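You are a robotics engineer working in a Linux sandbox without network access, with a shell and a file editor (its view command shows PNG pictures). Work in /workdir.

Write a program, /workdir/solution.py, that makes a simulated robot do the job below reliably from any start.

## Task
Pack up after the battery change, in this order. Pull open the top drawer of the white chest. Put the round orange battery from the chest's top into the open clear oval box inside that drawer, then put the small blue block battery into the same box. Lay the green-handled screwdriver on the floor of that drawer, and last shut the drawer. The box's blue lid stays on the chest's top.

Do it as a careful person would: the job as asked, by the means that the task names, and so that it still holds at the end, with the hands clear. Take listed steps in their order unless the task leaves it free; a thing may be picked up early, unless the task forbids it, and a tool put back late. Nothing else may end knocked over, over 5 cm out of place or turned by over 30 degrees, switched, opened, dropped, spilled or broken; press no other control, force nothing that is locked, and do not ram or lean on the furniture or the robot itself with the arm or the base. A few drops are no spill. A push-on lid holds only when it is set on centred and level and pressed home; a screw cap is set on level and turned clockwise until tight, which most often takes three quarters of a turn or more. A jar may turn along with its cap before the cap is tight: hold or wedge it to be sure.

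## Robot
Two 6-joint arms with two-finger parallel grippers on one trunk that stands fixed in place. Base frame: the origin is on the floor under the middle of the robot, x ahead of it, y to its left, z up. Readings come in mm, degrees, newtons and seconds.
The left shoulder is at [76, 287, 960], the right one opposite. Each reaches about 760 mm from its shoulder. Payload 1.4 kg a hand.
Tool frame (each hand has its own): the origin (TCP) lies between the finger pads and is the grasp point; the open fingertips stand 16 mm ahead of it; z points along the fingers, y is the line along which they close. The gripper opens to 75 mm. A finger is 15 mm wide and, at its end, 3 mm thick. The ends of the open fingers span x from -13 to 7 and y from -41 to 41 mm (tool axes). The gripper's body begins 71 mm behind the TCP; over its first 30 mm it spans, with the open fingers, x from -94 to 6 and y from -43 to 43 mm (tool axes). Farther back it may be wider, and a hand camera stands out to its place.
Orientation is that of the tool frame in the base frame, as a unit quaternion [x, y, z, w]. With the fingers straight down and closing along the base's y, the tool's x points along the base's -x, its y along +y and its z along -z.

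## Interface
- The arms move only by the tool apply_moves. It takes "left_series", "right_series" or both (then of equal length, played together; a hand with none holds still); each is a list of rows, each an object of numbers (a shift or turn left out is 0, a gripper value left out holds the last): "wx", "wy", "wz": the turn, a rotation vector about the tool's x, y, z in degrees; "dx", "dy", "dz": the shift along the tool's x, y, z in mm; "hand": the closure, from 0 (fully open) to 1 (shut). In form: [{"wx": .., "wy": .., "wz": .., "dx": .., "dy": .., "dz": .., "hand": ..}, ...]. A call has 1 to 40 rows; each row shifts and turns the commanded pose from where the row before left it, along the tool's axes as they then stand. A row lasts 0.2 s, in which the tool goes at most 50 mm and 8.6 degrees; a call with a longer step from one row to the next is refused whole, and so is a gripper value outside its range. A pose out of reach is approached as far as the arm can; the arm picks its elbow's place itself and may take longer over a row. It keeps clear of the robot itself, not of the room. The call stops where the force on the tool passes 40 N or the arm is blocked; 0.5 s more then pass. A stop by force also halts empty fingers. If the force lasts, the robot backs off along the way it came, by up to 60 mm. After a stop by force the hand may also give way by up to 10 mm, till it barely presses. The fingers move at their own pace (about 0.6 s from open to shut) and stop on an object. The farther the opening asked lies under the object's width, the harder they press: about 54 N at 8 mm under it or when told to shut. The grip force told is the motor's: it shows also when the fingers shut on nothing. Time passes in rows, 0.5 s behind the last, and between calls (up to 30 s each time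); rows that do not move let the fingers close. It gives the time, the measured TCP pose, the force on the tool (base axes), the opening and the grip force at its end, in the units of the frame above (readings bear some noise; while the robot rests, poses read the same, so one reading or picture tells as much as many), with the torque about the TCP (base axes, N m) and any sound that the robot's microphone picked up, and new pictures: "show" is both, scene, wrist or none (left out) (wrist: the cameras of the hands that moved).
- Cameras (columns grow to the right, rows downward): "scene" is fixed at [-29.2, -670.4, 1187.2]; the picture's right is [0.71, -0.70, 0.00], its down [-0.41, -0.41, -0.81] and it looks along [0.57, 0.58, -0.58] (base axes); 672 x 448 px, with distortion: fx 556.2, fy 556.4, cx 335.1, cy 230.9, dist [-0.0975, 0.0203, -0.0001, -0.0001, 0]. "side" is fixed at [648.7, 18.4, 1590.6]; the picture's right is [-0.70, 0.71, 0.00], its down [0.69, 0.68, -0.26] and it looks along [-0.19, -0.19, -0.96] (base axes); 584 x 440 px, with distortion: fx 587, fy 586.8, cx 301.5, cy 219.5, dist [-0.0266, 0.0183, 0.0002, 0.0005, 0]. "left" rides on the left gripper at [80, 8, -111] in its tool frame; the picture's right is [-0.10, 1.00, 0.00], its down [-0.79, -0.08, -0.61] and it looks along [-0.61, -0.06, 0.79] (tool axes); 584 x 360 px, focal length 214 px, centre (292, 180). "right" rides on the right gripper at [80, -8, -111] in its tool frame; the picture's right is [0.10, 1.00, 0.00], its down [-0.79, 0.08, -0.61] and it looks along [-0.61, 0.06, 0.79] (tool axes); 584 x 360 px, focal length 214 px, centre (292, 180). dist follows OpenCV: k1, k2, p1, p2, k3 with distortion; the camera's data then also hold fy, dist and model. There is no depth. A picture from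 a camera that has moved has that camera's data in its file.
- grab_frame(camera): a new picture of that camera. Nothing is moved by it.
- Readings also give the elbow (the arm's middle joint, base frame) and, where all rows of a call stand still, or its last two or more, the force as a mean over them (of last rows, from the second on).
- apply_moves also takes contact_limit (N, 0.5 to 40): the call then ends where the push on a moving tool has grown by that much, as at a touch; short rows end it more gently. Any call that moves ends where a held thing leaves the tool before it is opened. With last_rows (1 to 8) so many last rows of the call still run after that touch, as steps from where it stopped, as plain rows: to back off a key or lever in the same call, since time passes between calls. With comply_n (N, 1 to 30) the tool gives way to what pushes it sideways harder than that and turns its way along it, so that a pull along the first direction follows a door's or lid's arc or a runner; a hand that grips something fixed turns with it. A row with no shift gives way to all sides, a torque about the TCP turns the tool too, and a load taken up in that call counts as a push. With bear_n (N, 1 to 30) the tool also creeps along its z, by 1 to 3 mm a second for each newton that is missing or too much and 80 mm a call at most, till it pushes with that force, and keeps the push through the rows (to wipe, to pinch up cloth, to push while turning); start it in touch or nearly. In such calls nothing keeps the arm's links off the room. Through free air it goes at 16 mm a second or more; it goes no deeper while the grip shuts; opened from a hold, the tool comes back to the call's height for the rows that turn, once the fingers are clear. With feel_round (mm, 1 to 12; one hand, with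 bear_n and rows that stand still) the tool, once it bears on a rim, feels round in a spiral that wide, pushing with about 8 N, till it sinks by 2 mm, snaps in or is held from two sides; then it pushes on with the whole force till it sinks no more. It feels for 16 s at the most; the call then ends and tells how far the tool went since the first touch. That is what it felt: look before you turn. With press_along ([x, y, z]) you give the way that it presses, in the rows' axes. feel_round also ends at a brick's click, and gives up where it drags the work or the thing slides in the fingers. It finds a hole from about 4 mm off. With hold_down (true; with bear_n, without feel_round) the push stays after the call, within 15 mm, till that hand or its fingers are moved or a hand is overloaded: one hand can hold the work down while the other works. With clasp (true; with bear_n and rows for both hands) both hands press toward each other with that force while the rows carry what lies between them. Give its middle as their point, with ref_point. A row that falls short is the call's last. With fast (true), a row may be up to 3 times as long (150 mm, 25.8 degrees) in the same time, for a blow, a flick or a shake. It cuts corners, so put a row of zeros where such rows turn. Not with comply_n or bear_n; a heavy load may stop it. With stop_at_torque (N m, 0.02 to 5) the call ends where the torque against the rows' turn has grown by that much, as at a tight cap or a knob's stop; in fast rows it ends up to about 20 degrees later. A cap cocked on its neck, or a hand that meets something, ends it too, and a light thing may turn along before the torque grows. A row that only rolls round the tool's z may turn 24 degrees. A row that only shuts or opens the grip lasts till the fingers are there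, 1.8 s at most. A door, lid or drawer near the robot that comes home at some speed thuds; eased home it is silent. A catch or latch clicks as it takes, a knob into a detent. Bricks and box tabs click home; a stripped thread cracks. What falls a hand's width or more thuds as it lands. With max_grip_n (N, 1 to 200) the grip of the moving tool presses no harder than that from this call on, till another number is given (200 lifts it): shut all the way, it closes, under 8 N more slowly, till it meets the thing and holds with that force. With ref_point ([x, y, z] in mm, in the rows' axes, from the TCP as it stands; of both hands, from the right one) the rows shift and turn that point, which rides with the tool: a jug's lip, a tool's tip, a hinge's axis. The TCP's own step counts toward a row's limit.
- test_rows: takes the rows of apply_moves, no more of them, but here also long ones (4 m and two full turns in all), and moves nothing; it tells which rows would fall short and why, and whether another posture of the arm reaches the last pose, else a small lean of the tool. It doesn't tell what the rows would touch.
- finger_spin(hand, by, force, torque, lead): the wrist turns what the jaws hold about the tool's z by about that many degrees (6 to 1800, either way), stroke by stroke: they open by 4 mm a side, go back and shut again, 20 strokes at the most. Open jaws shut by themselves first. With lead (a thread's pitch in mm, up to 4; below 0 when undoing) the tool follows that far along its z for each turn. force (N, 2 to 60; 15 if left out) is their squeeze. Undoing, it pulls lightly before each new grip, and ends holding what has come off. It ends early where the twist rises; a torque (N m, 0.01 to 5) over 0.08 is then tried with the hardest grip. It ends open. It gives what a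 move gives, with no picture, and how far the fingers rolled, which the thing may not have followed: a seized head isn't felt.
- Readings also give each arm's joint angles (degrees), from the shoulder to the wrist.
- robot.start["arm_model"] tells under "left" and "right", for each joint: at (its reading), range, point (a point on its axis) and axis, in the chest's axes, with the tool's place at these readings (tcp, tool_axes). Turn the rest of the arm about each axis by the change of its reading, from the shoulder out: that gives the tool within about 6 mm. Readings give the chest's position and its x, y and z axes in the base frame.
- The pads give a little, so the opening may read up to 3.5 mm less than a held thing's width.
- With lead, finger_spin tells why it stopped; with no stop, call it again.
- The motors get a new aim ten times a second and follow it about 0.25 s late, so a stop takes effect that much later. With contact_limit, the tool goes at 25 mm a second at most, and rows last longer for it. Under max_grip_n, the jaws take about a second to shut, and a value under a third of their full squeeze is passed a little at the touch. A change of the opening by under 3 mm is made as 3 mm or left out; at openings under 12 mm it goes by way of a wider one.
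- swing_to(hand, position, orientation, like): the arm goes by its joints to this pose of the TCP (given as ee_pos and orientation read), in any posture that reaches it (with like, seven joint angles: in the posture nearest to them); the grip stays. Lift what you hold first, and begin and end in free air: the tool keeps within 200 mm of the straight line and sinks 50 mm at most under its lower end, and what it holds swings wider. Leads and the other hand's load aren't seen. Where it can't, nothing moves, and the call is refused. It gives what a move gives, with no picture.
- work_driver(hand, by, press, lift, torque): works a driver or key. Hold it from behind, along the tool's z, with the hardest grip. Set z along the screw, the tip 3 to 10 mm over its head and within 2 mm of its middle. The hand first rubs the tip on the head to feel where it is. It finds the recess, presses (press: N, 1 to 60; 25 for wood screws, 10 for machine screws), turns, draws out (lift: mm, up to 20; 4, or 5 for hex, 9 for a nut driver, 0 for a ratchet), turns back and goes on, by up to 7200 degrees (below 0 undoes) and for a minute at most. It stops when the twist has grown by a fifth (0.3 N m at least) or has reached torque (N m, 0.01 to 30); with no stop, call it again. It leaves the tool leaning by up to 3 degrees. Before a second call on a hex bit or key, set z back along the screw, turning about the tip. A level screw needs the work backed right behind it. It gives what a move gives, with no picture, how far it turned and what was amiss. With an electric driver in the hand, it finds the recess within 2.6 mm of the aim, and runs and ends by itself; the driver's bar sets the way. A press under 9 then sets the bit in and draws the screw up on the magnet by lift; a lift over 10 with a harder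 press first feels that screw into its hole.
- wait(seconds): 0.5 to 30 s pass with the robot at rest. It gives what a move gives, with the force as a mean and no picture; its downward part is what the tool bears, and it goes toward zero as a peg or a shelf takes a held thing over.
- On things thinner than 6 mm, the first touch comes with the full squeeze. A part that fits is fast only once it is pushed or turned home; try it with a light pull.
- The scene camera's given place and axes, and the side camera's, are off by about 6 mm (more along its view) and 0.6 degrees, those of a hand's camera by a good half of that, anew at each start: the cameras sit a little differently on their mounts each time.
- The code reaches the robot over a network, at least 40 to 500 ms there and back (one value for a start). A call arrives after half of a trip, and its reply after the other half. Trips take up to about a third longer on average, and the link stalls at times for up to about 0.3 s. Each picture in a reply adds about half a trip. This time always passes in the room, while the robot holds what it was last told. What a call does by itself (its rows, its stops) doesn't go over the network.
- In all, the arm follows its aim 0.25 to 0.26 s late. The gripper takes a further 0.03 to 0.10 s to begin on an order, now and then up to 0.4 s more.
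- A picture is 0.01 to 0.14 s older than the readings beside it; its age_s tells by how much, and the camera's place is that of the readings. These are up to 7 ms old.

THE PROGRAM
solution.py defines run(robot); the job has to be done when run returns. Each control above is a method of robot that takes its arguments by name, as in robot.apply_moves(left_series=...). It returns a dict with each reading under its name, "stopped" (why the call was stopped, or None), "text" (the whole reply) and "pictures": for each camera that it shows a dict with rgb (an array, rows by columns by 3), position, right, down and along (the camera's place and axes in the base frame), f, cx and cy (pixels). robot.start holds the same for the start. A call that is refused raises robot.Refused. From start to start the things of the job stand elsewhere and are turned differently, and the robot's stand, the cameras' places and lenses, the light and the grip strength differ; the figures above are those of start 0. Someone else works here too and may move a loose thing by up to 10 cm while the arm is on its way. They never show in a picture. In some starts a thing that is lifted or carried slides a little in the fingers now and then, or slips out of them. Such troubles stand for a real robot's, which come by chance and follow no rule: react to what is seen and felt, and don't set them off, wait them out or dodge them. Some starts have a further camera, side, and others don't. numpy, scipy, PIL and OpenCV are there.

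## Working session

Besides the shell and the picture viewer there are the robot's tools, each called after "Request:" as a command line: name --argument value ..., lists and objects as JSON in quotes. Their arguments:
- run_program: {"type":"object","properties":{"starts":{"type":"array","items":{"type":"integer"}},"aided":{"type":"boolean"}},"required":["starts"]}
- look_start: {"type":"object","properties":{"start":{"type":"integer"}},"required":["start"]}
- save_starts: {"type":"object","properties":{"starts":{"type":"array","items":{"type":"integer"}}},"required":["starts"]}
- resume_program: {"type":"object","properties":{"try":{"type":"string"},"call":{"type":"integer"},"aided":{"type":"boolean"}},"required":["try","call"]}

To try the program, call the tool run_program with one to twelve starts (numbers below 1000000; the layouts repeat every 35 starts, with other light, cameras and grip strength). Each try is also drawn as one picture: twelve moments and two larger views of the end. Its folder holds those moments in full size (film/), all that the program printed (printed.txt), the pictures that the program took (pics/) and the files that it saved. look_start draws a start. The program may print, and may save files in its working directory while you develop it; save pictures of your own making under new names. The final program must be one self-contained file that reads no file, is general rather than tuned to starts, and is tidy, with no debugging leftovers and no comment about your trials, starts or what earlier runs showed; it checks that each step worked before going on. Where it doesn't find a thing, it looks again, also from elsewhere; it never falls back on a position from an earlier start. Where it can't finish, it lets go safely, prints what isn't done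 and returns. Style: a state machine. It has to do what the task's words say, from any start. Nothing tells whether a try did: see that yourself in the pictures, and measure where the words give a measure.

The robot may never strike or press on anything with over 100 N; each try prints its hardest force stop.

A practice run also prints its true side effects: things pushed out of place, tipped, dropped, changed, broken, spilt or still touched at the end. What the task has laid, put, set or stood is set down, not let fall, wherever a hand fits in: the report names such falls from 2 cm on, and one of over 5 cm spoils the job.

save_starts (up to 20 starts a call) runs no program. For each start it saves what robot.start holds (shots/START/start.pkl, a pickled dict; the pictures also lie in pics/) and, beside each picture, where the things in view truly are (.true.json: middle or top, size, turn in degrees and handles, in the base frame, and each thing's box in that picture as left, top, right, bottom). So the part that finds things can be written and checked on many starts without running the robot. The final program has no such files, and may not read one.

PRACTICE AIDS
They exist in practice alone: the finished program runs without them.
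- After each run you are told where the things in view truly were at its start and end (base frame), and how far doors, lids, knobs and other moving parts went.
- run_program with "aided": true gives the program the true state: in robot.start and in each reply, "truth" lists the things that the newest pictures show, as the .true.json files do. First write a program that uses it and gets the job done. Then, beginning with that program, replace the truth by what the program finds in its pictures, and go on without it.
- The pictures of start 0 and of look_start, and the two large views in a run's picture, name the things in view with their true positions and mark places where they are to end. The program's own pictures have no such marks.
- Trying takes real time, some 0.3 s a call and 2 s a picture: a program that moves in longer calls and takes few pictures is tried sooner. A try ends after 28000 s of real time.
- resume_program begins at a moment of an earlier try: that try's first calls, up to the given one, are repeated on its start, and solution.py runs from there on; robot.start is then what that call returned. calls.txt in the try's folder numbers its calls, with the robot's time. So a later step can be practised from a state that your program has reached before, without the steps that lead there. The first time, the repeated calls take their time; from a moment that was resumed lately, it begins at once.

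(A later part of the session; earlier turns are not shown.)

```bash
cd /workdir && cat src/g_plan.py
```

```text
# ---------------------------------------------------------------- choosing poses

HANDLE_JAWS = 30.0
HOVER = 50.0
UNFIT = 300.0                                    # plans that cost this much can't be carried out
DOWN = turn(1, 180)


def search(arm, propose, ranges, width, load=None, least=4.0, plenty=12.0, near=None, **context):
    """The cheapest of the proposed tool poses that the arm can take and leave again, or None.

    propose turns rows of values into arrays, among them cost, p, R and the way out. With near, an earlier
    plan, only poses close to that one are tried.
    """
    def strain(room, needed, enough):
        return 2 * np.maximum(enough - room, 0) + (room < needed) * (UNFIT + 3 * (needed - room))

    low, high = np.array(ranges, float).T
    if near is None:
        values = arm.rng.uniform(low, high, (5000, len(low)))
    else:
        values = np.clip(near.values + arm.rng.normal(size=(300, len(low))) * (high - low) * np.linspace(0, 0.03, 300)[:, None], low, high)
    for spread in (0.08, 0.04, 0.015, 0) if near is None else (0.01, 0):
        options = propose(values)
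        stops = options["p"][:, None] + np.linspace(0, 1, 5)[:, None] * options["way"][:, None]
        q, reserve = arm.solve(stops, options["R"][:, None])
        bound = options["cost"] + strain(reserve.min(1), 1.5, 12)
        if near is not None:
            bound += np.linalg.norm(spin_of(near.R.T @ options["R"]), axis=1)
        if bound.min() > UNFIT + 120:
            return None
        total = np.full(len(bound), np.inf)
        for chunk in np.array_split(np.argsort(bound)[:1200], 8):
            room, own = np.full((2, len(chunk)), 1e3)
            for k in (0, 4, 2, 1, 3) if options["way"].any() else (0,):
                keep = bound[chunk] + np.maximum(strain(room, least, plenty), strain(own, 6, 16)) < total.min() + 15
                chunk, room, own = chunk[keep], room[keep], own[keep]
                if len(chunk):
                    room, own = np.minimum((room, own), arm.clearance(q[chunk, k], width, load, arm.other.rest, **context))
            total[chunk] = bound[chunk] + np.maximum(strain(room, least, plenty), strain(own, 6, 16))
        order = np.argsort(total)[:min(20, np.isfinite(total).sum())]
        if not len(order):
            return None
        parents = np.tile(values[order], (400 // len(order), 1))
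        noise = arm.rng.normal(size=parents.shape) * (high - low) * spread * arm.rng.random((len(parents), 1))
        plan = SimpleNamespace(**{key: rows[order[0]] for key, rows in options.items()})
        plan.arm, plan.cost, plan.values, plan.width = arm, total[order[0]], values[order[0]], width
        if plan.cost > UNFIT + 2000 * spread:
            break
        values = np.vstack([values[order], np.clip(parents + noise, low, high)])
    return plan if plan.cost < UNFIT else None


def cheapest(plans):
    return min((plan for plan in plans if plan is not None), key=lambda plan: plan.cost, default=None)


def lacking(value, needed):
    """The cost of a value that falls short of what is needed."""
    return (value < needed) * (UNFIT + 3 * (needed - value))


def tipped(toward, tilt, yaw):
    """A tool that points down, turned by yaw and then tilted toward a heading."""
    return turn(2, toward) @ turn(1, -tilt) @ turn(2, yaw - toward) @ DOWN


def plan_view(arm, targets, distance, earlier=(), least=28.0):
    """A pose from which the hand's camera sees these points, from elsewhere than the earlier eyes."""
    middle = targets.mean(0)

    def propose(values):
        toward, tilt, yaw, ahead, aside, away = values.T
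        R = tipped(toward, tilt, yaw)
        sight = (R @ unit(np.stack([ahead, aside, np.ones_like(aside)], -1))[..., None])[..., 0]
        eye = middle - away[:, None] * sight
        local = (targets - eye[:, None]) @ (R @ arm.mount.R)
        u, v = np.abs(local[..., 0]) / np.maximum(local[..., 2], 1), local[..., 1] / np.maximum(local[..., 2], 1)
        seen = (u < 1.15) & (np.abs(v) < 0.72) & ((v < -0.16) | (u > v + 0.5)) & in_sight(eye[:, None], targets, arm.world)
        p = eye - R @ arm.mount.origin
        cost = 120 * (1 - seen.mean(1)) + 40 * np.abs(np.log(away / distance)) + 70 * (1 + sight[:, 2])
        cost += 0.08 * np.abs((arm.solve(p, R)[0] - arm.q) * JOINT_COST).max(1) + lacking(100 * seen.mean(1), 20)
        if arm.held:
            cost += 80 * ~arm.world.caught(p) + np.maximum(p[:, 2] - TOP - 90, 0)
        for old in earlier:
            cost += 0.4 * np.maximum(130 - np.linalg.norm(eye - old, axis=1), 0)
        return dict(cost=cost, p=p, R=R, way=0 * p)

    ranges = (-180, 180), (0, 75), (-180, 180), (-0.6, -0.15), (-0.6, 0.6), (0.7 * distance, 2.4 * distance)
    return search(arm, propose, ranges, arm.width, arm.load, least, least + 12)


def widest_opening(world):
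    """How far the drawer may come out before it nears its stop or the robot's column."""
    outline = np.vstack([line([-HALF_WIDTH, 0, 500], [HALF_WIDTH, 0, 500], 8), line([-68, -39, 492], [68, -39, 492], 8)])
    openings = np.arange(0, TRAVEL - 2, 2.0)
    room = body_distance(world.robot.inward(outline - openings[:, None, None] * [0, 1, 0])).min(1)
    return float(openings[np.minimum.accumulate(room) >= 16].max(initial=0))


def plan_stroke(arm, goal):
    """The hold on the handle that takes the drawer best toward the goal, or None."""
    world = arm.world
    tilt, lean, flip, twist, offset = combos(range(15, 71, 5), range(-60, 61, 10), (0, 180), (-12, 0, 12), (-25, 0, 25))
    R = turn(0, 180 + tilt) @ turn(1, lean) @ turn(2, flip + twist)
    comfort = np.abs(tilt - 40) + 0.4 * np.abs(lean) + 1.2 * np.abs(twist) + 0.5 * np.abs(offset)
    least = np.full(len(R), 20.0)

    def fits(keep, d, back):
        q, reserve = arm.solve(handle_point(offset[keep], d) - back * R[keep, :, 2], R[keep])
        keep, q, reserve = keep[reserve > 3], q[reserve > 3], reserve[reserve > 3]
        if not len(keep):
            return keep
        room, own = arm.clearance(q, HANDLE_JAWS, None, arm.other.rest, skip=[world.box], opening=d, handle=False)
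        least[keep] = np.minimum.reduce([least[keep], reserve, own, room + 6])
        return keep[(room > 6) & (own > 6)]

    keep = fits(fits(np.arange(len(R)), world.opening, 0), world.opening, 40)
    keep = keep[np.argsort(comfort[keep])[::max(1, len(keep) // 500)]]
    plans = []
    for d in line([world.opening], [goal], 20)[1:, 0]:
        keep = fits(keep, d, 0)
        ends = fits(keep, d, 32)
        if len(ends):
            cost = comfort[ends] + 3 * (20 - least[ends]) + (60 + abs(goal - d) if abs(goal - d) > 1 else 0)
            k = ends[np.argmin(cost)]
            plans.append(SimpleNamespace(arm=arm, cost=cost.min(), offset=offset[k], R=R[k], end=d))
    return cheapest(plans)


def plan_grasp(arm, thing, style, near=None):
    """A grasp that closes along one of the thing's axes, or None. Shutting askew, the fingers turn the thing."""
    axis, flip, tilts, askew = style
    place = thing.place
    closing = unit(place.R[:, axis] * [1, 1, 0]) * flip
    frame = np.column_stack([np.cross(closing, -UP), closing, -UP])
    extent = np.ptp(thing.points @ place.R.T @ frame, axis=0)
    width = float(min(thing.spans[axis] + (56 if askew else 24), FULL_OPEN))
    ground = place.origin[2] - extent[2] / 2
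    fingers = hand_spheres(width)
    fingers = fingers[fingers[:, 3] < 2, :3]
    tip, steps = np.array([0, 0, TIP]), np.arange(-40, 41, 1.0)
    play = min(extent[0] / 2 + 4, 25) if extent[0] > 20 else 3

    def propose(values):
        tilt, lean, twist, along, sideways = values.T
        aligned, own = frame @ turn(2, twist) @ turn(0, lean), turn(1, tilt)
        R = aligned @ own
        depth = (extent[2] / 2 - 1 + ((fingers - tip) @ R[:, 2, :, None])[..., 0].min(1)) / -aligned[:, 2, 2]
        x, _, z = np.moveaxis(tip + np.stack(np.broadcast_arrays(steps, 0, -depth[:, None]), -1) @ own, -1, 0)
        on_pad = (x < 5) & (z < TIP) & (z > -4) & (x > -7 - 0.85 * (TIP - z))
        middle = (on_pad * steps).sum(1) / np.maximum(on_pad.sum(1), 1)
        bite = depth + np.maximum(-5 * own[:, 0, 2], 7 * own[:, 0, 2])
        offset = np.stack([-middle, 0 * depth, depth], -1)
        p = place.origin + along[:, None] * frame[:, 0] + (aligned @ offset[..., None])[..., 0] - R @ tip
        centre = tip - ((offset + along[:, None] * [1, 0, 0])[:, None] @ own)[:, 0]
        cost = 0.15 * np.abs(tilt) + 0.6 * np.abs(lean) + 0.02 * twist ** 2 + 0.4 * np.abs(along - thing.balance * frame[:, 0] @ place.R[:, 0])
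        overlap = np.minimum(extent[0] / 2 - np.abs(along) + on_pad.sum(1) / 2, on_pad.sum(1))
        cost += 5 * np.maximum(5 - bite, 0) + lacking(bite, 2.5) + 3 * np.maximum(14 - overlap, 0) + lacking(overlap, 6)
        return dict(cost=cost, p=p, R=R, way=HOVER * unit(UP - sideways[:, None] * R[:, :, 2]), centre=centre,
                    turned=np.swapaxes(own, 1, 2) @ frame.T @ place.R)

    twist = 58 if askew else 30 if extent[0] > 20 else 18
    plan = search(arm, propose, (tilts, (-16, 16), (-twist, twist), (-play, play), (0, 2)), width, near=near, ground=ground, skip=[thing])
    if plan is not None:
        plan.hold, plan.axis, plan.style = Frame(plan.centre, plan.turned), axis, style
    return plan


def release_width(thing, hold):
    return float(thing.spans[np.argmax(np.abs(hold.R[1]))] + 6)


def plan_into_box(arm, thing, hold, near=None):
    """A pose that holds the thing as low in the box as the hand can go, or None."""
    world, box, width = arm.world, arm.world.box, release_width(thing, hold)
    load = thing.spheres_at(hold)
    spheres = np.vstack([hand_spheres(width), load])
    margin = np.r_[np.full(len(spheres) - len(load), 5.0), np.full(len(load), 8.0)] + spheres[:, 3]
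    inside = [other for other in world.things.values() if other is not thing and other.place is not None and world.in_box(other)]
    beneath = np.vstack([np.zeros((0, 4))] + [other.spheres_at(other.place) for other in inside])

    def propose(values):
        toward, tilt, yaw, along, across, slant, rise = values.T
        R = tipped(toward, tilt, yaw)
        p = box.outward(np.stack([along, across, 0 * along], -1)) * [1, 1, 0] - R @ hold.origin
        points = (p[:, None] + spheres[:, :3] @ np.swapaxes(R, 1, 2)).astype(np.float32)
        wall = oval_distance(box.inward(points), BOX_LENGTH, BOX_WIDTH)
        depth = (BOX_TOP - BOX_FLOOR) * np.clip((-wall - 2 - margin) / 3, 0, 1)
        lowest = np.where(wall > margin + 6, FLOOR + margin, BOX_TOP + margin - depth * 2)
        lowest = np.maximum(lowest, BOX_FLOOR + 1 + spheres[:, 3])
        for *spot, radius in beneath:
            over = np.hypot(points[..., 0] - spot[0], points[..., 1] - spot[1]) < spheres[:, 3] + radius
            lowest = np.where(over, np.maximum(lowest, spot[2] + radius + 2 + spheres[:, 3]), lowest)
        height = (lowest - points[..., 2]).max(1) + rise
        fall = height - BOX_FLOOR - thing.size.min() / 2
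        out = unit(UP - slant[:, None] * R[:, :, 2])
        way = out * (np.maximum(BOX_TOP + 18 - height - (points[..., 2] - spheres[:, 3]).min(1), 15) / out[:, 2])[:, None]
        cost = 0.5 * fall + 0.1 * tilt + 2 * slant + lacking(BOX_TOP + 8 - height, 0)
        cost += lacking(-(wall + margin)[:, -len(load):].max(1), 0)
        return dict(cost=cost, p=p + height[:, None] * UP, R=R, way=way, fall=fall)

    ranges = (-180, 180), (0, 70), (-180, 180), (-78, 78), (-32, 32), (0, 3), (0, 60)
    return search(arm, propose, ranges, width, load, 4.0, 9.0, near, skip=[thing, *inside])


def plan_lay(arm, thing, hold, ground, rate, near=None):
    """A pose that lays the thing on the chest's top or the drawer's floor where rate(places, axes) is low, or None."""
    world, width = arm.world, release_width(thing, hold) + 6
    load = thing.spheres_at(hold)
    fingers = hand_spheres(width)
    fingers = fingers[fingers[:, 3] < 2, :3]
    closing = np.array([0, 1.0, 0])
    lying = thing.lying_in(hold)
    tilted = np.array([np.cross(closing, -lying), closing, -lying])
    if ground == TOP:
        area = (-HALF_WIDTH + 40, HALF_WIDTH - 40), (25, DEPTH / 2)
    else:
        area = (-INNER_HALF, INNER_HALF), (INNER_FRONT - world.opening, 20)

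    def propose(values):
        x, y, yaw, lean, slant = values.T
        R = turn(2, yaw) @ DOWN @ turn(0, lean) @ tilted
        heights = np.hstack([R[:, 2] @ fingers.T - 0.5, R[:, 2] @ load[:, :3].T - load[:, 3]])
        p = np.stack([x, y, 0 * x], -1) - R @ hold.origin
        p[:, 2] = ground - heights.min(1)
        fall = heights[:, len(fingers):].min(1) - heights.min(1)
        points = p[:, None] + load[:, :3] @ np.swapaxes(R, 1, 2)
        raised = points + (ground + 40 - points[..., 2:]) * UP
        room = (np.minimum(world.fixed_distance(raised), world.loose_distance(points, [thing])) - load[:, 3]).min(1)
        if len(world.clutter) and ground != TOP:
            room = np.minimum(room, cdist(points[:, ::2].reshape(-1, 3), world.clutter).min(1).reshape(len(p), -1).min(1) - 10)
        out = unit(UP - slant[:, None] * R[:, :, 2])
        cost = rate(p + R @ hold.origin, R @ hold.R) + 0.3 * np.abs(lean) + 1.5 * fall + 2 * slant + lacking(-fall, -14)
        cost += 1.5 * np.maximum(22 - room, 0) + lacking(room, 7) + UNFIT * ~world.caught(points * [1, ground == TOP, 1] - (ground != TOP) * np.array([0, 1, 0])).all(1)
        return dict(cost=cost, p=p, R=R, way=out * ((45 if ground == TOP else BOX_TOP + 25 - FLOOR) / out[:, 2:]), fall=fall)

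    return search(arm, propose, (*area, (-180, 180), (-50, 50), (0, 2)), width, load, 5.0, 14.0, near, ground=ground, skip=[thing])
```

```bash
cd /workdir && cat src/h_job.py
```

```text
# ---------------------------------------------------------------- the job

TOUCH = 25.0                                     # newtons at which a careful approach ends
RELAY = 55.0                                     # the cost of setting a thing down and taking it again
TOP_SPOTS = np.stack(combos((-HALF_WIDTH, 0, HALF_WIDTH), (0, DEPTH / 2, DEPTH), [TOP]), -1)


def around(point):
    return point + 30 * heading([0, 90, 180, 270])


class Job:
    """The state machine. Each state does one step, checks it, and gives the next state."""

    def __init__(self, robot):
        self.robot, self.world = robot, World()
        self.world.things = known_things()
        self.arms = {side: Arm(robot, side, self.world) for side in SIDES}
        self.arms["left"].other, self.arms["right"].other = self.arms["right"], self.arms["left"]
        self.eyes = Eyes(robot, self.world, self.arms)
        self.todo = [self.world.things[key] for key in ("cell", "block", "driver")]
        self.visits = Counter()
        self.surveyed = self.opened = self.shut = False
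        self.plan = None
        self.laid = None                         # the thing that was last let go at the place where it belongs
        self.way_out = None                      # the arm and the pose that takes it back into free air

    def work(self):
        state = self.decide
        while state is not None:
            self.visits[state.__name__, len(self.todo)] += 1
            if self.visits[state.__name__, len(self.todo)] > (40 if state == self.decide else 9):
                state = self.give_up
            try:
                state = state()
            except (Trouble, self.robot.Refused) as trouble:
                print(f"{state.__name__}: {trouble}")
                state = None if state == self.give_up else self.recover
        for what in self.undone():
            print("Not done:", what)

    def undone(self):
        steps = ["the drawer is not opened"] * (not self.opened)
        return steps + [f"the {thing.name} is not put away" for thing in self.todo] + ["the drawer is not shut"] * (not self.shut)

    # ---- looking

    def look(self, name):
        """Takes a picture and what it shows of the loose things."""
        view = self.eyes.look(name)
        held = [arm.held for arm in self.arms.values()]
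        view.things = [thing for thing in self.world.things.values() if thing not in held and thing.update(view, self.world)]
        return view

    def tour(self, arm, targets, distance, count, least=28.0):
        """Views of these points from the arm's camera, each from another place."""
        eyes = []
        for _ in range(0 if arm.other.held else count):
            plan = plan_view(arm, targets, distance, eyes, least)
            if plan is None:
                return
            arm.other.park()
            eyes.append(plan.p + plan.R @ arm.mount.origin)
            try:
                arm.travel(arm.solve(plan.p, plan.R)[0], margin=least - 3)
            except NoWay:
                continue
            yield self.look(arm.side)

    def by_nearness(self, point):
        return sorted(self.arms.values(), key=lambda arm: np.linalg.norm(arm.base.outward(arm_base(arm.side)) - point))

    def drawer_spots(self, z):
        return np.stack(combos((-130, 0, 130), np.linspace(INNER_FRONT + 50 - self.world.opening, 0, 3), [z]), -1)

    def spot(self, thing, targets, distance):
        """Whether a hand's camera finds the thing among these points."""
        tours = (self.tour(arm, targets, distance, 2) for arm in self.by_nearness(targets.mean(0)))
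        return any(thing in view.things for tour in tours for view in tour)

    def locate(self, thing):
        """Looks for a thing where it was last seen, then all over the top and the drawer. True if it is found."""
        if any(thing in self.look(name).things and thing.doubt < 5 for name in self.eyes.fixed):
            return True
        regions = [(TOP_SPOTS * [0.8, 0.7, 1], 330), (self.drawer_spots(FLOOR + 20), 330)]
        if thing.place is not None:
            regions.insert(0, (around(thing.place.origin), 230))
        return any(self.spot(thing, *region) for region in regions)

    # ---- states

    def decide(self):
        if self.world.robot is None:
            return self.find_chest
        if not self.surveyed:
            return self.survey
        if not self.todo:
            return self.finish if self.shut else self.shut_drawer
        if not self.opened:
            return self.open_drawer
        if self.world.box is None:
            return self.find_the_box
        if any(arm.held for arm in self.arms.values()):
            return self.deliver
        return self.confirm if self.laid else self.choose_grasp

    def find_chest(self):
        attempt = self.visits["find_chest", len(self.todo)]
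        views = {name: self.eyes.view(name, self.robot.start["pictures"][name] if attempt == 1 else None) for name in self.eyes.fixed}
        if attempt > 2:
            arm, toward = self.arms[SIDES[attempt % 2]], 35 * (attempt // 2 - 2.5)
            arm.other.park()
            arm.travel(np.array([toward, 10, 95, 30, 90, 0]))
            views[arm.side] = self.eyes.view(arm.side)
        found = self.eyes.find_chest(views)
        for arm in self.arms.values():
            arm.park()
        if not found:
            raise Trouble("the chest is not in view")
        return self.decide

    def survey(self):
        """Shows each hand's camera the whole top, which tells how its arm truly stands."""
        for name in self.eyes.fixed:
            self.look(name)
        for arm in self.by_nearness(handle_point(0))[::-1]:
            sure = 0
            for view in self.tour(arm, TOP_SPOTS, 420, 4, 50):
                sure += view.sure
                if sure == 2:
                    break
        if min(arm.doubt() for arm in self.arms.values()) > 8:
            raise Trouble("the hands' cameras don't show the chest")
        self.surveyed = True
        return self.decide

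    def open_drawer(self):
        goal = widest_opening(self.world)
        self.stroke(goal)
        self.opened = self.world.opening > goal - 8 * self.visits["open_drawer", len(self.todo)]
        return self.decide

    def find_the_box(self):
        """Gathers views of the drawer until one place for the box stands out from all others."""
        world = self.world
        views = [self.look(name) for name in self.eyes.fixed]
        for arm in 2 * self.by_nearness(self.drawer_spots(BOX_TOP).mean(0)):
            views += self.tour(arm, self.drawer_spots(BOX_TOP - 30), 260, 3, 45)
            views = [view for view in views if view.sure]
            place, score, rival = find_box(views, world)
            if score > 25 and score - rival > min(0.35 * rival, 6 * np.sqrt(len(views))):
                world.box, world.clutter = place, find_clutter(views, world)
                return self.decide
        raise Trouble("the clear box doesn't show in the drawer")

    def choose_grasp(self):
        thing = self.todo[0]
        if not self.locate(thing):
            thing.place = None
            raise Trouble(f"the {thing.name} is nowhere to be seen")
        away = self.is_away(thing)
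        self.plan = None if away and self.world.in_box(thing) else self.best_grasp(thing)
        if self.plan is not None:
            return self.pick
        if not away:
            raise Trouble(f"no hand can take the {thing.name} where it lies")
        self.todo.pop(0)
        return self.decide

    def pick(self):
        plan, thing = self.plan, self.todo[0]
        arm, expected = plan.arm, thing.place
        eye = plan.p + plan.way + plan.R @ arm.mount.origin
        in_view = unit(eye - expected.origin)[2] > 0.5 and self.visits["pick", len(self.todo)] < 4
        thing.doubt = max(thing.doubt, 4)
        if not in_view and not any(thing in view.things for view in self.tour(arm, around(expected.origin), 170, 3)):
            raise Trouble(f"the {thing.name} is not where it was")
        arm.other.park()
        arm.grip(plan.width)
        arm.travel(arm.solve(plan.p + plan.way, plan.R)[0])
        for share in (1.0, 0.35):
            self.way_out = arm, plan.p + plan.way, plan.R
            arm.slide(plan.p + share * plan.way, plan.R, contact_limit=TOUCH)
            if in_view:
                thing.doubt = max(thing.doubt, 3)
            if thing not in self.look(arm.side).things and in_view and share == 1:
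                raise Trouble(f"the {thing.name} is not where it was")
            if np.linalg.norm(thing.place.origin - expected.origin) > 18 or np.linalg.norm(spin_of(thing.place.R.T @ expected.R)) > 20:
                raise Trouble(f"the {thing.name} lies differently now")
            plan = plan_grasp(arm, thing, plan.style, near=plan)
            if plan is None:
                raise Trouble(f"the hand doesn't fit around the {thing.name}")
        arm.slide(plan.p + 0.2 * plan.way, plan.R, contact_limit=TOUCH)
        arm.trim(plan.p + 0.2 * plan.way, plan.R)
        arm.slide(plan.p, plan.R, 6, contact_limit=TOUCH)
        if arm.trim(plan.p, plan.R) > 7:
            raise Trouble(f"the hand doesn't get down to the {thing.name}")
        arm.grip(0)
        if not -5.5 < arm.width - thing.spans[plan.axis] < 6:
            arm.grip(plan.width)
            raise Trouble(f"the fingers missed the {thing.name}")
        arm.held, arm.hold, thing.place = thing, plan.hold, None
        self.leave()
        return self.deliver

    def deliver(self):
        arm = next(arm for arm in self.arms.values() if arm.held)
        thing = arm.held
        if not self.plan.relay and self.put(arm, self.planner(thing)):
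            self.laid = thing
        elif not self.put(arm, self.plan.relay or self.relay_to(arm)):
            raise Trouble(f"there is no place for the {thing.name}")
        return self.decide

    def confirm(self):
        """Sees whether the thing that was let go lies where it belongs."""
        thing, self.laid = self.laid, None
        boxed, expected = self.planner(thing) is plan_into_box, thing.place

        def views():
            yield from map(self.look, [self.plan.arm.side, *self.eyes.fixed])
            yield from self.tour(self.plan.arm, around(expected.origin), 230, 3)

        for view in views():
            spot = thing.glimpse(view, self.world) if boxed and thing not in view.things else None
            if spot is not None:
                thing.place = Frame(spot, expected.R)
            if spot is not None or thing in view.things:
                break
        else:
            self.locate(thing)
        if self.is_away(thing):
            self.todo.pop(0)
        return self.decide

    def shut_drawer(self):
        self.stroke(0.0)
        self.shut = self.world.opening < min(2 + self.visits["shut_drawer", 0], 5)
        return self.decide

    def finish(self):
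        for arm in self.arms.values():
            arm.park()
        print("Both batteries are in the box, the screwdriver is in the drawer, and the drawer is shut.")

    def recover(self):
        self.leave()
        return self.decide

    def give_up(self):
        self.leave()
        for arm in self.arms.values():
            if arm.held:
                self.put(arm, self.relay_to(arm))
        for arm in self.arms.values():
            arm.park()

    # ---- parts of steps

    def leave(self):
        """Takes the hand back into free air the way it came."""
        if self.way_out is not None:
            (arm, p, R), self.way_out = self.way_out, None
            arm.slide(p, R)

    def check_hold(self, arm):
        """Makes sure that the thing is still in the hand, and sees how it sits there."""
        view = self.look(arm.side)
        arm.read(self.robot.wait(seconds=0.5))
        arm.check_load()
        arm.hold = arm.held.fit_hold(view, self.world, view.frame.carrying(arm.mount.inverse()), arm.hold)
        return view

    def check_box(self, view):
        """Makes sure that the box still stands where it was found."""
        world = self.world
        place, score, rival = find_box([view], world)
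        if np.linalg.norm(place.origin - world.box.origin) > 10 or abs(wrap(place.yaw - world.box.yaw, 180)) > 10:
            if view.sure and score > 15 and score > 1.3 * rival:
                world.box = None
                raise Trouble("the clear box has been moved")

    def put(self, arm, planner):
        """Sets the held thing down where the planner says. False if that finds no place for it."""
        thing = arm.held
        self.check_hold(arm)
        plan = planner(arm, thing, arm.hold)
        if plan is None:
            return False
        arm.travel(arm.solve(plan.p + plan.way, plan.R)[0], 28)
        view = self.check_hold(arm)
        if planner is plan_into_box:
            self.check_box(view)
        plan = planner(arm, thing, arm.hold, near=plan)
        if plan is None:
            raise Trouble(f"the {thing.name} doesn't fit in this way")
        self.way_out = arm, plan.p + plan.way, plan.R
        for share in (1.0, 0.4):
            arm.slide(plan.p + share * plan.way, plan.R, contact_limit=TOUCH)
            arm.trim(plan.p + share * plan.way, plan.R)
        arm.slide(plan.p, plan.R, 8, contact_limit=TOUCH)
        if arm.trim(plan.p, plan.R) > 15:
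            raise Trouble(f"the hand is held up with the {thing.name}")
        arm.check_load()
        place = arm.tool().carrying(arm.hold)
        arm.held, thing.place, thing.doubt = None, Frame(place.origin - plan.fall * UP, place.R), np.inf
        arm.grip(plan.width)
        self.leave()
        return True

    def is_away(self, thing):
        world = self.world
        if thing is world.things["driver"]:
            return thing.place.origin[2] < FLOOR + 20 and not world.in_box(thing)
        return world.in_box(thing)

    def planner(self, thing):
        if thing is not self.world.things["driver"]:
            return plan_into_box
        return lambda arm, thing, hold, near=None: plan_lay(arm, thing, hold, FLOOR, lambda places, axes: 0.05 * np.maximum(places[:, 1] + 80, 0), near)

    def relay_to(self, taker):
        def rate(places, axes):
            cost = np.full(len(places), UNFIT)
            for flip in (1, -1):
                closing = flip * unit(np.cross(UP, axes[..., 0]) + 1e-6)
                frame = np.stack([np.cross(closing, -UP), closing, -UP + 0 * closing], -1)
                for tilt in (-48, -40, -30, -15, 0):
                    reserve = taker.solve(places + 5 * UP, frame @ turn(1, tilt))[1]
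                    cost = np.minimum(cost, 0.15 * abs(tilt) + np.maximum(20 - reserve, 0))
            return cost + 0.5 * np.maximum(50 - places[:, 1], 0)

        return lambda arm, thing, hold, near=None: plan_lay(arm, thing, hold, TOP, rate, near)

    def best_grasp(self, thing):
        """The grasp that brings the thing to its place best, straight away or by way of the chest's top."""
        planner = self.planner(thing)
        arms = [arm for arm in self.arms.values() if arm.doubt() < 10]
        axes = sorted((k for k in range(3) if abs(thing.place.R[2, k]) < 0.5 and thing.spans[k] < 56), key=lambda k: thing.spans[k])
        bins = ((-76, -22), (-22, 45)) if planner is plan_into_box else ((-76, -38), (-38, -22), (-22, -8), (-8, 45))
        grasps = []
        for axis, askew in [(axis, False) for axis in axes] + [(axes[0], True)]:
            if not any(grasp.cost < 25 for grasp in grasps):
                styles = [(axis, flip, tilts, askew) for flip in (1, -1) for tilts in bins]
                grasps += filter(None, [plan_grasp(arm, thing, style) for arm in arms for style in styles])
        grasps.sort(key=lambda grasp: grasp.cost)
        holds = [Frame((0, 0, 10), turn(1, 35) @ DOWN @ turn(2, yaw)) for yaw in (0, 180)]
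        ideal = cheapest(planner(arm, thing, hold) for arm in arms for hold in holds)
        best = None
        for grasp in grasps:
            if best is not None and grasp.cost + (ideal.cost - 5 if ideal else 0) > best.total:
                break
            put = planner(grasp.arm, thing, grasp.hold)
            grasp.relay, grasp.total = None, grasp.cost + put.cost if put else np.inf
            if ideal is not None and grasp.total > grasp.cost + ideal.cost + RELAY:
                put = self.relay_to(ideal.arm)(grasp.arm, thing, grasp.hold)
                if put is not None and grasp.total > grasp.cost + ideal.cost + put.cost + RELAY:
                    grasp.relay, grasp.total = self.relay_to(ideal.arm), grasp.cost + ideal.cost + put.cost + RELAY
            if grasp.total < (best.total if best else np.inf):
                best = grasp
        return best

    def stroke(self, goal):
        """Takes the handle, moves the drawer as far toward the goal as one hold allows, and lets go."""
        world = self.world
        plan = cheapest(plan_stroke(arm, goal) for arm in self.arms.values() if arm.doubt() < 10)
        if plan is None:
            raise Trouble("no hand can reach the drawer's handle")
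        arm, R = plan.arm, plan.R

        def short_of_handle(back):
            return handle_point(plan.offset, world.opening) - back * R[:, 2]

        arm.other.park()
        arm.grip(HANDLE_JAWS)
        arm.travel(arm.solve(short_of_handle(40), R)[0])
        self.look(arm.side)
        self.way_out = arm, short_of_handle(36), R
        arm.slide(short_of_handle(28), R, contact_limit=TOUCH)
        arm.trim(short_of_handle(28), R)
        self.look(arm.side)
        arm.slide(short_of_handle(0), R, 8, contact_limit=TOUCH)
        if arm.trim(short_of_handle(0), R, 2) > 8:
            raise Trouble("the hand doesn't get to the handle")
        arm.grip(0)
        try:
            if not 6 < arm.width < 15:
                raise Trouble("the fingers missed the handle")
            start, first = arm.tool(), world.opening
            moving = arm.slide(start.origin + [0, first - plan.end, 0], start.R, 14)
            for _ in range(6):
                world.move_drawer(max(first + start.origin[1] - arm.tool().origin[1], 0))
                left = world.opening - plan.end
                if not moving or abs(left) < 3:
                    break
                moving = arm.urge([0, np.clip(left, -15, 15), 0])
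            if plan.end == 0 and moving:
                arm.urge([0, 14, 0], contact_limit=14)
                world.move_drawer(max(first + start.origin[1] - arm.tool().origin[1], 0))
            if arm.width < 5:
                world.doubt = 30.0
        finally:
            arm.relax()
            arm.grip(HANDLE_JAWS)
            self.way_out = arm, arm.tool().origin - 32 * R[:, 2], R
        self.leave()
        self.look(arm.side)
        for name in self.eyes.fixed:
            self.look(name)


def run(robot):
    Job(robot).work()
```

```bash
cd /workdir && cat src/e_eyes.py src/f_things.py
```

```text
# ---------------------------------------------------------------- taking pictures

FINGER_OUTSIDE = np.array([(6, 3.2, 14), (6, 3.9, 8), (6, 5, 2), (6, 6.1, -4), (6, 7.2, -10), (6, 9.2, -16), (6, 11.8, -22),
                           (6, 14.3, -28), (6, 16.8, -34), (6, 19.4, -40), (6, 21.9, -46)])
FINGER_INSIDE = np.array([(-4.9, 0, 13), (-9.8, 0, 8), (-15.1, 0, 2), (-19.4, 0, -4), (-23.1, 0, -10), (-26.7, 0, -16),
                          (-30.4, 0, -22), (-33.8, 0, -28)])


def finger_points(points, width, sign):
    return (points + [0, width / 2, 0]) * [1, sign, 1]


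def hand_parts(width):
    """The hand as convex parts in the tool frame, as its own camera sees it."""
    tip = np.vstack([FINGER_OUTSIDE[:5], FINGER_INSIDE[:5], [(6, 0, 16), (6, 3, 16), (6, 0, -10)]])
    root = np.vstack([FINGER_OUTSIDE[4:], FINGER_INSIDE[4:], [(6, 0, -10), (6, 0, -60), (6, 27, -60), (-62, 0, -68), (-62, 27, -68)]])
    parts = [finger_points(part, width, sign) for part in (tip, root) for sign in (-1, 1)]
    return parts + [np.stack(combos(*sides), -1) for sides in (((7, -62), (-44, 44), (-61, -100)), ((-12, -75), (-32, 32), (-90, -150)))]


class Eyes:
    """The cameras. Every picture is placed by the chest's edges, which also keeps the arms calibrated."""

    def __init__(self, robot, world, arms):
        self.robot, self.world, self.arms = robot, world, arms
        pictures = robot.start["pictures"]
        self.white = {name: white_of(picture) for name, picture in pictures.items()}
        self.fixed = {name: camera_frame(picture) for name, picture in pictures.items() if name not in arms}
        self.covariance = {name: np.diag(np.r_[[10] * 3, [0.9] * 3] ** 2) for name in self.fixed}
        for side, arm in arms.items():
            self.find_mount(arm, pictures[side])

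    def find_mount(self, arm, picture):
        """Finds how a hand's camera sits from the outline of the fingers in its picture."""
        view, given = View(picture, arm.mount, self.white[arm.side]), arm.mount
        edges = [finger_points(edge, arm.width, sign)[::sign * way] for sign in (-1, 1)
                 for edge, way in ((FINGER_OUTSIDE, 1), (FINGER_INSIDE, -1))]
        points, tangents = np.vstack(edges), np.vstack([unit(np.gradient(e, axis=0)) for e in edges])
        prior, change = np.linalg.inv(arm.covariance[12:, 12:]), np.zeros(6)
        for reach, blurs in ((16, (8, 5, 3, 2)), (8, (3, 2, 1.5, 1))):
            view.frame = given.nudged(change, given.origin)
            pixels, normals, J = edge_motion(view, points, tangents, -rigid_motions(points, view.frame.origin))
            step, information, support = settle(np.zeros(6), J, *find_edges(view, pixels, normals, DARK, reach), prior, -change, blurs)
            change = change + step
        if support.mean() > 0.45:
            arm.mount = given.nudged(change, given.origin)
            arm.covariance[12:, 12:] = np.linalg.inv(information + prior)

    def view(self, name, picture=None):
        """A picture, new unless one is given, at the place where its camera is believed to be; the robot is masked."""
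        if picture is None:
            picture = self.robot.grab_frame(camera=name)["pictures"][name]
        own = self.arms.get(name)
        view = View(picture, own.tool().carrying(own.mount) if own else self.fixed[name], self.white[name])
        base, (low, high) = self.world.robot or Frame(), PLATE
        for y in np.arange(low[1], high[1], 52):
            view.hide(base.outward(np.stack(combos((low[0], high[0]), (y, y + 52), (low[2], high[2])), -1)), 3)
        for z in range(0, 800, 100):
            view.hide(base.outward(oval_points(2 * COLUMN_RADIUS, 2 * COLUMN_RADIUS, (z, z + 100), 7)), 3)
        for arm in self.arms.values():
            if arm is own:
                for part in hand_parts(arm.width):
                    view.hide(arm.tool().outward(part), 3)
            else:
                centres, radii = arm_spheres(arm.side, arm.q, arm.width, arm.load)
                view.hide_spheres(arm.base.outward(centres), radii + 9)
        return view

    def find_chest(self, views):
        """Finds the chest in views given in the base frame, and goes over to its frame. True if it is there."""
        given, world, best = [view.frame for view in views.values()], World(), None
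        spread = np.diag(np.r_[[12] * 3, [1.2] * 3, 0.5] ** 2)
        for guess in chest_guesses(list(views.values())):
            merit, count, bases = 0.0, 0, []
            for view, frame in zip(views.values(), given):
                view.frame = guess.inverse().carrying(frame)
                change, _, support = register(view, world, np.array([0, DEPTH / 2, TOP]), spread)
                merit, count = merit + (support - 0.35).sum(), count + len(support)
                bases += [guess.inverse().nudged(change, np.array([0, DEPTH / 2, TOP])).inverse()] * int(support.sum())
                view.frame = frame
            if bases and (best is None or merit > best[0]):
                best = merit, count, bases
        if best is None or best[0] < max(12, 0.12 * best[1]):
            return False
        x, y, _ = np.mean([place.origin for place in best[2]], 0)
        along = np.mean([place.R[:, 0] for place in best[2]], 0)
        self.world.robot = level(x, y, 0, np.degrees(np.arctan2(along[1], along[0]))).inverse()
        self.fixed = {name: self.world.robot.carrying(frame) for name, frame in self.fixed.items()}
        for arm in self.arms.values():
            arm.base = self.world.robot
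        return True

    def look(self, name, picture=None):
        """A picture placed by the chest's edges; its `sure` tells whether they bore the place out."""
        view, world, arm = self.view(name, picture), self.world, self.arms.get(name)
        if arm:
            moved = min(np.abs((arm.motors - arm.last_seen) * JOINT_COST).max() / 20, 2)
            arm.covariance, arm.last_seen = arm.covariance + np.diag(moved * POSTURE_DOUBT ** 2), arm.motors
            H, pivot, wide = arm.camera_motions(), arm.tool().origin, np.diag(FIRST_DOUBT ** 2)
        else:
            H, pivot, wide = np.eye(6), view.frame.origin, np.diag(np.r_[[10] * 3, [0.9] * 3] ** 2)
        known = arm.covariance if arm else self.covariance[name]
        wide[12:, 12:] = known[12:, 12:]
        best = None
        for covariance, extra in ((known, 0.0), (known + wide, 0.12)):
            spread = np.diag(np.r_[[0.8] * 3, [0.12] * 3, world.doubt] ** 2)
            spread[:6, :6] += H @ covariance @ H.T
            scope = 2 * spread + np.diag(np.r_[4, 4, 2, [0] * 4] ** 2)
            change, information, support = register(view, world, pivot, scope)
            if best is None or support.mean() - extra > best[0]:
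                best = support.mean() - extra, covariance, spread, (information + np.linalg.inv(scope)) @ change, information, support
            if support.mean() > 0.55:
                break
        _, covariance, spread, evidence, information, support = best
        view.support = support.mean()
        view.sure = support.mean() > 0.42 and support.sum() > 15
        if view.sure:
            prior = np.linalg.inv(spread)
            after = np.linalg.inv(information / 2 + prior)
            change = after @ evidence / 2
            gain = covariance @ H.T @ prior[:6, :6]
            covariance = covariance - gain @ (spread - after)[:6, :6] @ gain.T
            view.frame = view.frame.nudged(change, pivot)
            world.opening, world.doubt = max(world.opening + change[6], 0), max(np.sqrt(after[6, 6]), 0.5)
            if arm:
                arm.covariance = covariance
                arm.calibrate(gain @ change[:6])
            else:
                self.covariance[name], self.fixed[name] = covariance, self.fixed[name].nudged(gain @ change[:6], pivot)
        return view


# ---------------------------------------------------------------- finding the things

def ring(x, radius, n=14):
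    a = np.linspace(0, 2 * np.pi, n, endpoint=False)
    return np.stack([np.full(n, float(x)), radius * np.cos(a), radius * np.sin(a)], -1)


def rod(*stations):
    """Convex parts of a round body along x, from (x, radius) stations."""
    return [np.vstack([ring(*a), ring(*b)]) for a, b in zip(stations, stations[1:])]


def beads(low, high, radius, ys=(0,)):
    return [(x, y, 0, radius) for x in line([low], [high], max(radius, 6))[:, 0] for y in ys]


class Thing:
    """A loose thing. Its frame lies in the middle of its coloured part, with x along its length."""

    def __init__(self, name, colour, parts, spheres, spans=(), rests=((0, 0),), bare_ends=(), balance=0.0):
        self.name, self.colour, self.parts, self.bare_ends = name, colour, parts, bare_ends
        self.spans, self.balance = spans, balance   # its width in the jaws along each axis; where its weight sits
        self.points = np.vstack(parts)
        self.size = np.ptp(self.points, axis=0)
        self.spheres = np.array(spheres, np.float32)
        self.rests = [turn(1, pitch) @ turn(0, roll) for roll, pitch in rests]
        self.place = None
        self.doubt = np.inf                      # how far the place may be off

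    def spheres_at(self, place):
        return np.hstack([place.outward(self.spheres[:, :3]), self.spheres[:, 3:]])

    def lying_in(self, hold):
        """The upward way, in the tool frame, once the thing lies flat with the fingers above it."""
        long = np.argmax(np.where(np.abs(hold.R[1]) < 0.7, self.spans, 0))
        up = unit(np.cross(hold.R[:, long], [0, 1.0, 0]))
        return up * -np.sign(up[2])

    def distance(self, points):
        local = self.place.inward(points)
        gap = box_distance(local, (self.spheres[:, :3] - self.spheres[:, 3:]).min(0), (self.spheres[:, :3] + self.spheres[:, 3:]).max(0))
        near = gap < 12
        gap[near] = (np.linalg.norm(local[near][:, None] - self.spheres[:, :3], axis=-1) - self.spheres[:, 3]).min(-1)
        return gap

    def paint(self, view, place, corner, shape):
        """How much of each pixel of a window would show the thing's colour."""
        def fill(points, value):
            pixels = np.clip((view.project(place.outward(points)) - corner + 0.5) * 3 - 0.5, -2000, 2000)
            cv2.fillConvexPoly(canvas, cv2.convexHull(np.rint(pixels * 16).astype(np.int32)), value, cv2.LINE_8, 4)

        canvas = np.zeros((3 * shape[0], 3 * shape[1]), np.uint8)
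        for part in self.parts:
            fill(part, 255)
        eye = place.inward(view.frame.origin)[0]
        for end in self.bare_ends:
            if eye / end[0, 0] > 1:
                fill(end, 0)
        return cv2.resize(canvas, shape[::-1], interpolation=cv2.INTER_AREA) / np.float32(255)

    def fit(self, view, world, place_of, starts, stiffness=0.0):
        """Fits the coloured outline: (values, agreement from 0 to 1, share of the outline that is in view)."""
        first, steps = place_of(starts[0]), np.array([4.0, 4, 8])
        reach = np.linalg.norm(self.size) / 2 + 12
        around = view.project(first.origin + reach * np.vstack([np.eye(3), -np.eye(3)]) @ view.frame.R.T)
        low, high = np.floor(around.min(0)).clip(-60).astype(int), np.ceil(around.max(0)).clip(max=760).astype(int)
        if (high - low).min() < 4:
            return starts[0], 0.0, 0.0
        pixels = np.stack(np.meshgrid(np.arange(low[0], high[0]), np.arange(low[1], high[1])), -1).astype(float)
        eye, depth = view.frame.origin, view.depth(first.origin)
        depths = np.clip(view.depth(view.on_level(pixels, first.origin[2])), 0.6 * depth, depth)
        free = view.usable(pixels, 0) & in_sight(eye, eye + view.rays(pixels) * depths[..., None], world)
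        tint = view.sample(view.tint(self.colour), pixels)
        full = np.percentile(tint[tint > 0.4], 70) if (tint > 0.4).any() else 1.0
        seen = np.clip((cv2.morphologyEx(tint, cv2.MORPH_CLOSE, np.ones((3, 3))) / full - 0.3) / 0.4, 0, 1) * free

        def misfit(values):
            drawn = self.paint(view, place_of(values), low, seen.shape) * free
            held = stiffness * (((values - starts[0]) / steps) ** 2).sum()
            return ((drawn - seen) ** 2).sum() / ((drawn ** 2).sum() + (seen ** 2).sum() + 1) + held

        values = min(starts, key=misfit)
        for scale in (1, 0.4):
            simplex = np.vstack([values, values + scale * np.diag(steps)])
            result = minimize(misfit, values, method="Nelder-Mead", options=dict(initial_simplex=simplex, xatol=0.25, fatol=1e-3, maxfev=70))
            values = result.x
        drawn = self.paint(view, place_of(values), low, seen.shape)
        return values, 1 - result.fun, (drawn * free).sum() / (drawn.sum() + 1e-6)

    def sight(self, view, world):
        """Looks for the thing on the chest's top and in the drawer: (place, doubt) or None."""
        mask = cv2.morphologyEx(((view.tint(self.colour) > 0.45) & (view.hidden == 0)).astype(np.uint8), cv2.MORPH_CLOSE, np.ones((3, 3)))
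        count, labels, stats, middles = cv2.connectedComponentsWithStats(mask)
        best = None
        for k in sorted(range(1, count), key=lambda n: -stats[n, 4])[:6]:
            ground = ground_under(view, middles[k], self.size[2] / 2, world)
            if ground is None or stats[k, 4] < 12:
                continue
            for n, rest in enumerate(self.rests):
                z = ground - (self.points @ rest.T)[:, 2].min()
                middle = view.on_level(middles[k], z)
                grain = view.depth(middle) / view.focal[0]
                if not 0.12 < stats[k, 4] * grain ** 2 / (self.size[0] * self.size[1]) < 5:
                    continue

                def place_of(values):
                    return Frame((values[0], values[1], z), turn(2, values[2]) @ rest)

                starts = [np.array([*middle[:2], yaw]) for yaw in range(0, 180, 12)]
                values, agreement, shown = self.fit(view, world, place_of, starts)
                merit = agreement - 0.06 * (n > 0)
                lies = ground != TOP or (abs(values[0]) < HALF_WIDTH - 3 and -3 < values[1] < DEPTH - 3)
                if lies and agreement > 0.72 and shown > 0.4 and (best is None or merit > best[0]):
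                    slant = max(-unit(middle - view.frame.origin)[2], 0.15)
                    best = merit, place_of(values), (0.5 + grain) / slant * (1 + 8 * (1 - shown) + 10 * max(0.9 - agreement, 0))
                if agreement > 0.95:
                    break
        return best and best[1:]

    def update(self, view, world):
        """Takes what a view shows of the thing. True if it was seen."""
        sighting = self.sight(view, world) if view.sure else None
        if sighting is None or sighting[1] > 9:
            return False
        place, doubt = sighting
        if self.place is None or doubt < 1.5 * self.doubt or np.linalg.norm(place.origin - self.place.origin) > 2 * doubt + 3:
            if self.place is not None and self.place.R[:2, 1] @ place.R[:2, 1] < 0:
                place = Frame(place.origin, turn(2, 180) @ place.R)
            self.place, self.doubt = self.aligned(place, view, world), doubt
        return True

    def aligned(self, place, view, world):
        return place

    def glimpse(self, view, world):
        """Where a patch of the thing's colour shows inside the box, however the thing lies there, or None."""
        pixels = np.argwhere((view.tint(self.colour) > 0.45) & (view.hidden == 0))[:, ::-1]
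        spots = view.on_level(pixels, FLOOR + 12)
        spots = spots[(oval_distance(world.box.inward(spots), BOX_LENGTH, BOX_WIDTH) < -2) & in_sight(view.frame.origin, spots, world)]
        if view.sure and len(spots) > 8 and (view.depth(spots) ** 2).sum() / view.focal.prod() > 100:
            return np.median(spots, 0)
        return None

    def fit_hold(self, view, world, tool, hold):
        """How the thing sits between the fingers: as the view shows it, or as before if it shows too little."""
        def hold_of(values):
            return Frame(hold.origin + [values[0], 0, values[1]], turn(1, values[2]) @ hold.R)

        starts = np.stack(combos((0, -10, 10), (0, -8, 8), (0, -20, 20, -40, 40)), -1)
        values, agreement, shown = self.fit(view, world, lambda values: tool.carrying(hold_of(values)), starts, 0.004)
        return hold_of(values) if agreement > 0.74 and shown > 0.4 else hold


class Screwdriver(Thing):
    """Its x points from the handle to the tip."""

    def __init__(self):
        super().__init__("screwdriver", GREEN, rod((-39, 6), (-35, 9), (39, 8.5)), beads(-31, 33, 9) + beads(44, 128, 3),
                         (170, 18, 18), balance=12.0)
        self.vote = 0.0

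    def aligned(self, place, view, world):
        """Turns the frame round if the thin shaft shows at the handle's other end."""
        def shaft(sign):
            points = place.outward(line([sign * 47, 0, 0], [sign * 120, 0, 0], 4))
            points = points[view.shows(points, world)]
            if len(points) < 5:
                return 0.06
            pixels, normals, _ = edge_motion(view, points, place.R[:, 0], np.zeros((len(points), 1, 3)))
            gap = 1.5 + 3 * view.focal[0] / view.depth(points).mean()
            offsets = np.arange(-1.2, 1.3, 0.2)[:, None, None] * gap + np.array([-gap, 0, gap])[:, None]
            a, b, c = np.moveaxis(view.sample(view.log, pixels[:, None, None] + offsets * normals[:, None, None])[..., 0], -1, 0)
            ridge = np.maximum(np.minimum(a, c) - b, b - np.maximum(a, c)).clip(0, 0.3)
            return ndimage.maximum_filter1d(ridge, 3, axis=1).mean(0).max()

        vote = shaft(1) - shaft(-1)
        if self.place is not None and abs(self.place.R[:, 0] @ place.R[:, 0]) > 0.9:
            vote += 0.7 * self.vote * np.sign(self.place.R[:, 0] @ place.R[:, 0])
        self.vote = abs(vote)
        return place if vote > 0 else place.carrying(level(0, 0, 0, 180))


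def known_things():
    block = np.stack(combos((-22.3, 22.3), (-13, 13), (-8.7, 8.7)), -1)
    lid = np.vstack([oval_points(189, 102.6, (-5.5, 0), 10), oval_points(182.5, 96, (5.5,), 10)])
    return {"cell": Thing("orange battery", ORANGE, rod((-20.5, 7.1), (20.5, 7.1)), beads(-21, 21, 7.1), (50, 14.2, 14.2),
                          bare_ends=(ring(-20.5, 7.1), ring(20.5, 7.1))),
            "block": Thing("blue battery", BLUE, [block], beads(-17, 17, 8.8, (-5.5, 5.5)), (48, 26, 17.5),
                           ((0, 0), (90, 0), (0, 90))),
            "driver": Screwdriver(),
            "lid": Thing("blue lid", NAVY, [lid], [(*p, 7) for w in (90, 62, 34, 6) for p in oval_points(86 + w, w, (0,), w // 7 + 2)]
                         + beads(-43, 43, 7, (-44, -30, -15, 0, 15, 30, 44)))}


def ground_under(view, pixel, height, world):
    """The level of what a thing seen at this pixel lies on: the chest's top, the drawer's floor, or None."""
    if view.rays(pixel)[2] > -0.1:
        return None
    x, y, _ = view.on_level(pixel, TOP + height)
    if view.frame.origin[2] > TOP + 25 and abs(x) < HALF_WIDTH + 15 and -15 < y < DEPTH + 15:
        return TOP
    spot = view.on_level(pixel, FLOOR + height)
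    inside = abs(spot[0]) < INNER_HALF + 3 and INNER_FRONT - 3 < spot[1] + world.opening < INNER_BACK + 3
    return FLOOR if inside and in_sight(view.frame.origin, spot, world) else None


BOX_RINGS = ((BOX_TOP, 183.5, 95.6, 1.0), (FLOOR + 1, 176.5, 86.6, 0.5))     # level, length, width, weight


def find_box(views, world):
    """Finds the clear box by the faint edges of its rim and foot: (place, score, score of the next best place)."""
    step, bins = 2.0, 24
    xs = np.arange(-INNER_HALF, INNER_HALF + 1, step)
    ys = np.arange(INNER_FRONT, INNER_BACK + 1, step) - world.opening
    maps = np.zeros((2, bins, len(xs), len(ys)), np.float32)
    for view in views:
        soft = cv2.GaussianBlur(view.log, (0, 0), 0.7)
        slopes = [cv2.Sobel(soft, cv2.CV_32F, *axis)[..., ::2] / 8 for axis in ((1, 0), (0, 1))]
        for k, (z, _, _, weight) in enumerate(BOX_RINGS):
            points = np.stack(np.meshgrid(xs, ys, [z], indexing="ij"), -1)[:, :, 0]
            pixels, shown = view.project(points), view.shows(points, world)
            if shown.sum() < 200:
                continue
            gx, gy = [view.sample(s, pixels) for s in slopes]
            noise = np.median(np.hypot(gx, gy)[shown], 0) * 1.5 + [0.002, 0.0015]
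            ex, ey = [view.project(points + e) - pixels for e in np.eye(3)[:2]]
            for n, (c, s, _) in enumerate(heading(np.arange(bins) * 180 / bins)):
                t = unit(c * ex + s * ey).astype(np.float32)
                across, along = np.abs(gx * t[..., 1:] - gy * t[..., :1]), np.abs(gx * t[..., :1] + gy * t[..., 1:])
                edge = ((np.maximum(across - 1.5 * along, 0) / noise) ** 2).sum(-1)
                edge = edge / (1 + edge) * shown
                usual = cv2.GaussianBlur(edge, (0, 0), 6) / (cv2.GaussianBlur(shown.astype(np.float32), (0, 0), 6) + 1e-3)
                maps[k, n] += weight * (edge - usual) * shown

    def outline(yaw):
        rings = [turn(2, yaw) @ np.vstack([oval_points(length, width, (0,), 19)] + [line([-35, y, 0], [35, y, 0], 12) for y in (-width / 2, width / 2)]).T
                 for _, length, width, _ in BOX_RINGS]
        directions = yaw + np.r_[np.tile(np.linspace(0, 180, 19), 2), np.zeros(14)]
        return np.array(rings)[:, :2] / step, np.rint(directions * bins / 180).astype(int) % bins

    def merit(values):
        rings, directions = outline(values[2])
        middle = (values[:2] - [xs[0], ys[0]]) / step
        return sum(ndimage.map_coordinates(m, np.vstack([directions, r + middle[:, None]]), order=1).sum() for m, r in zip(maps, rings))

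    guesses = []
    for yaw in np.arange(0, 180, 3.0):
        rings, directions = outline(yaw)
        rings = np.rint(rings).astype(int)
        a, b = np.abs(rings).max((0, 2))
        votes = sum(m[n, a + i:len(xs) - a + i, b + j:len(ys) - b + j] for m, r in zip(maps, rings) for n, i, j in zip(directions, *r))
        for _ in range(2):
            i, j = np.unravel_index(np.argmax(votes), votes.shape)
            guesses.append((votes[i, j], np.array([xs[a + i], ys[b + j], yaw])))
            votes[max(i - 10, 0):i + 11, max(j - 10, 0):j + 11] = -1e3
    start = max(guesses, key=lambda g: g[0])[1]
    result = minimize(lambda v: -merit(v), start, method="Nelder-Mead",
                      options=dict(initial_simplex=np.vstack([start, start + 1.5 * np.eye(3)]), xatol=0.1, fatol=0.01))
    rival = max(score for score, g in guesses if np.linalg.norm(g[:2] - start[:2]) > 25 or abs(wrap(g[2] - start[2], 180)) > 25)
    return level(*result.x[:2], FLOOR, result.x[2]), -result.fun, rival


def find_clutter(views, world):
    """Spots of the drawer's floor where something dark lies."""
    xs, ys = np.arange(24 - INNER_HALF, INNER_HALF - 23, 4), np.arange(INNER_FRONT + 24, INNER_BACK - 23, 4) - world.opening
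    points = np.stack(np.meshgrid(xs, ys, [FLOOR + 8], indexing="ij"), -1)[:, :, 0]
    seen, dark = np.zeros((2, len(xs), len(ys)))
    for view in views:
        shown, light = view.shows(points, world), view.sample(view.log, view.project(points))[..., 0]
        if shown.sum() > 400:
            seen += shown
            dark += shown & (light < np.percentile(light[shown], 15) - 0.3)
    return points[ndimage.binary_opening(dark > 0.45 * seen, np.ones((2, 2)))]
```

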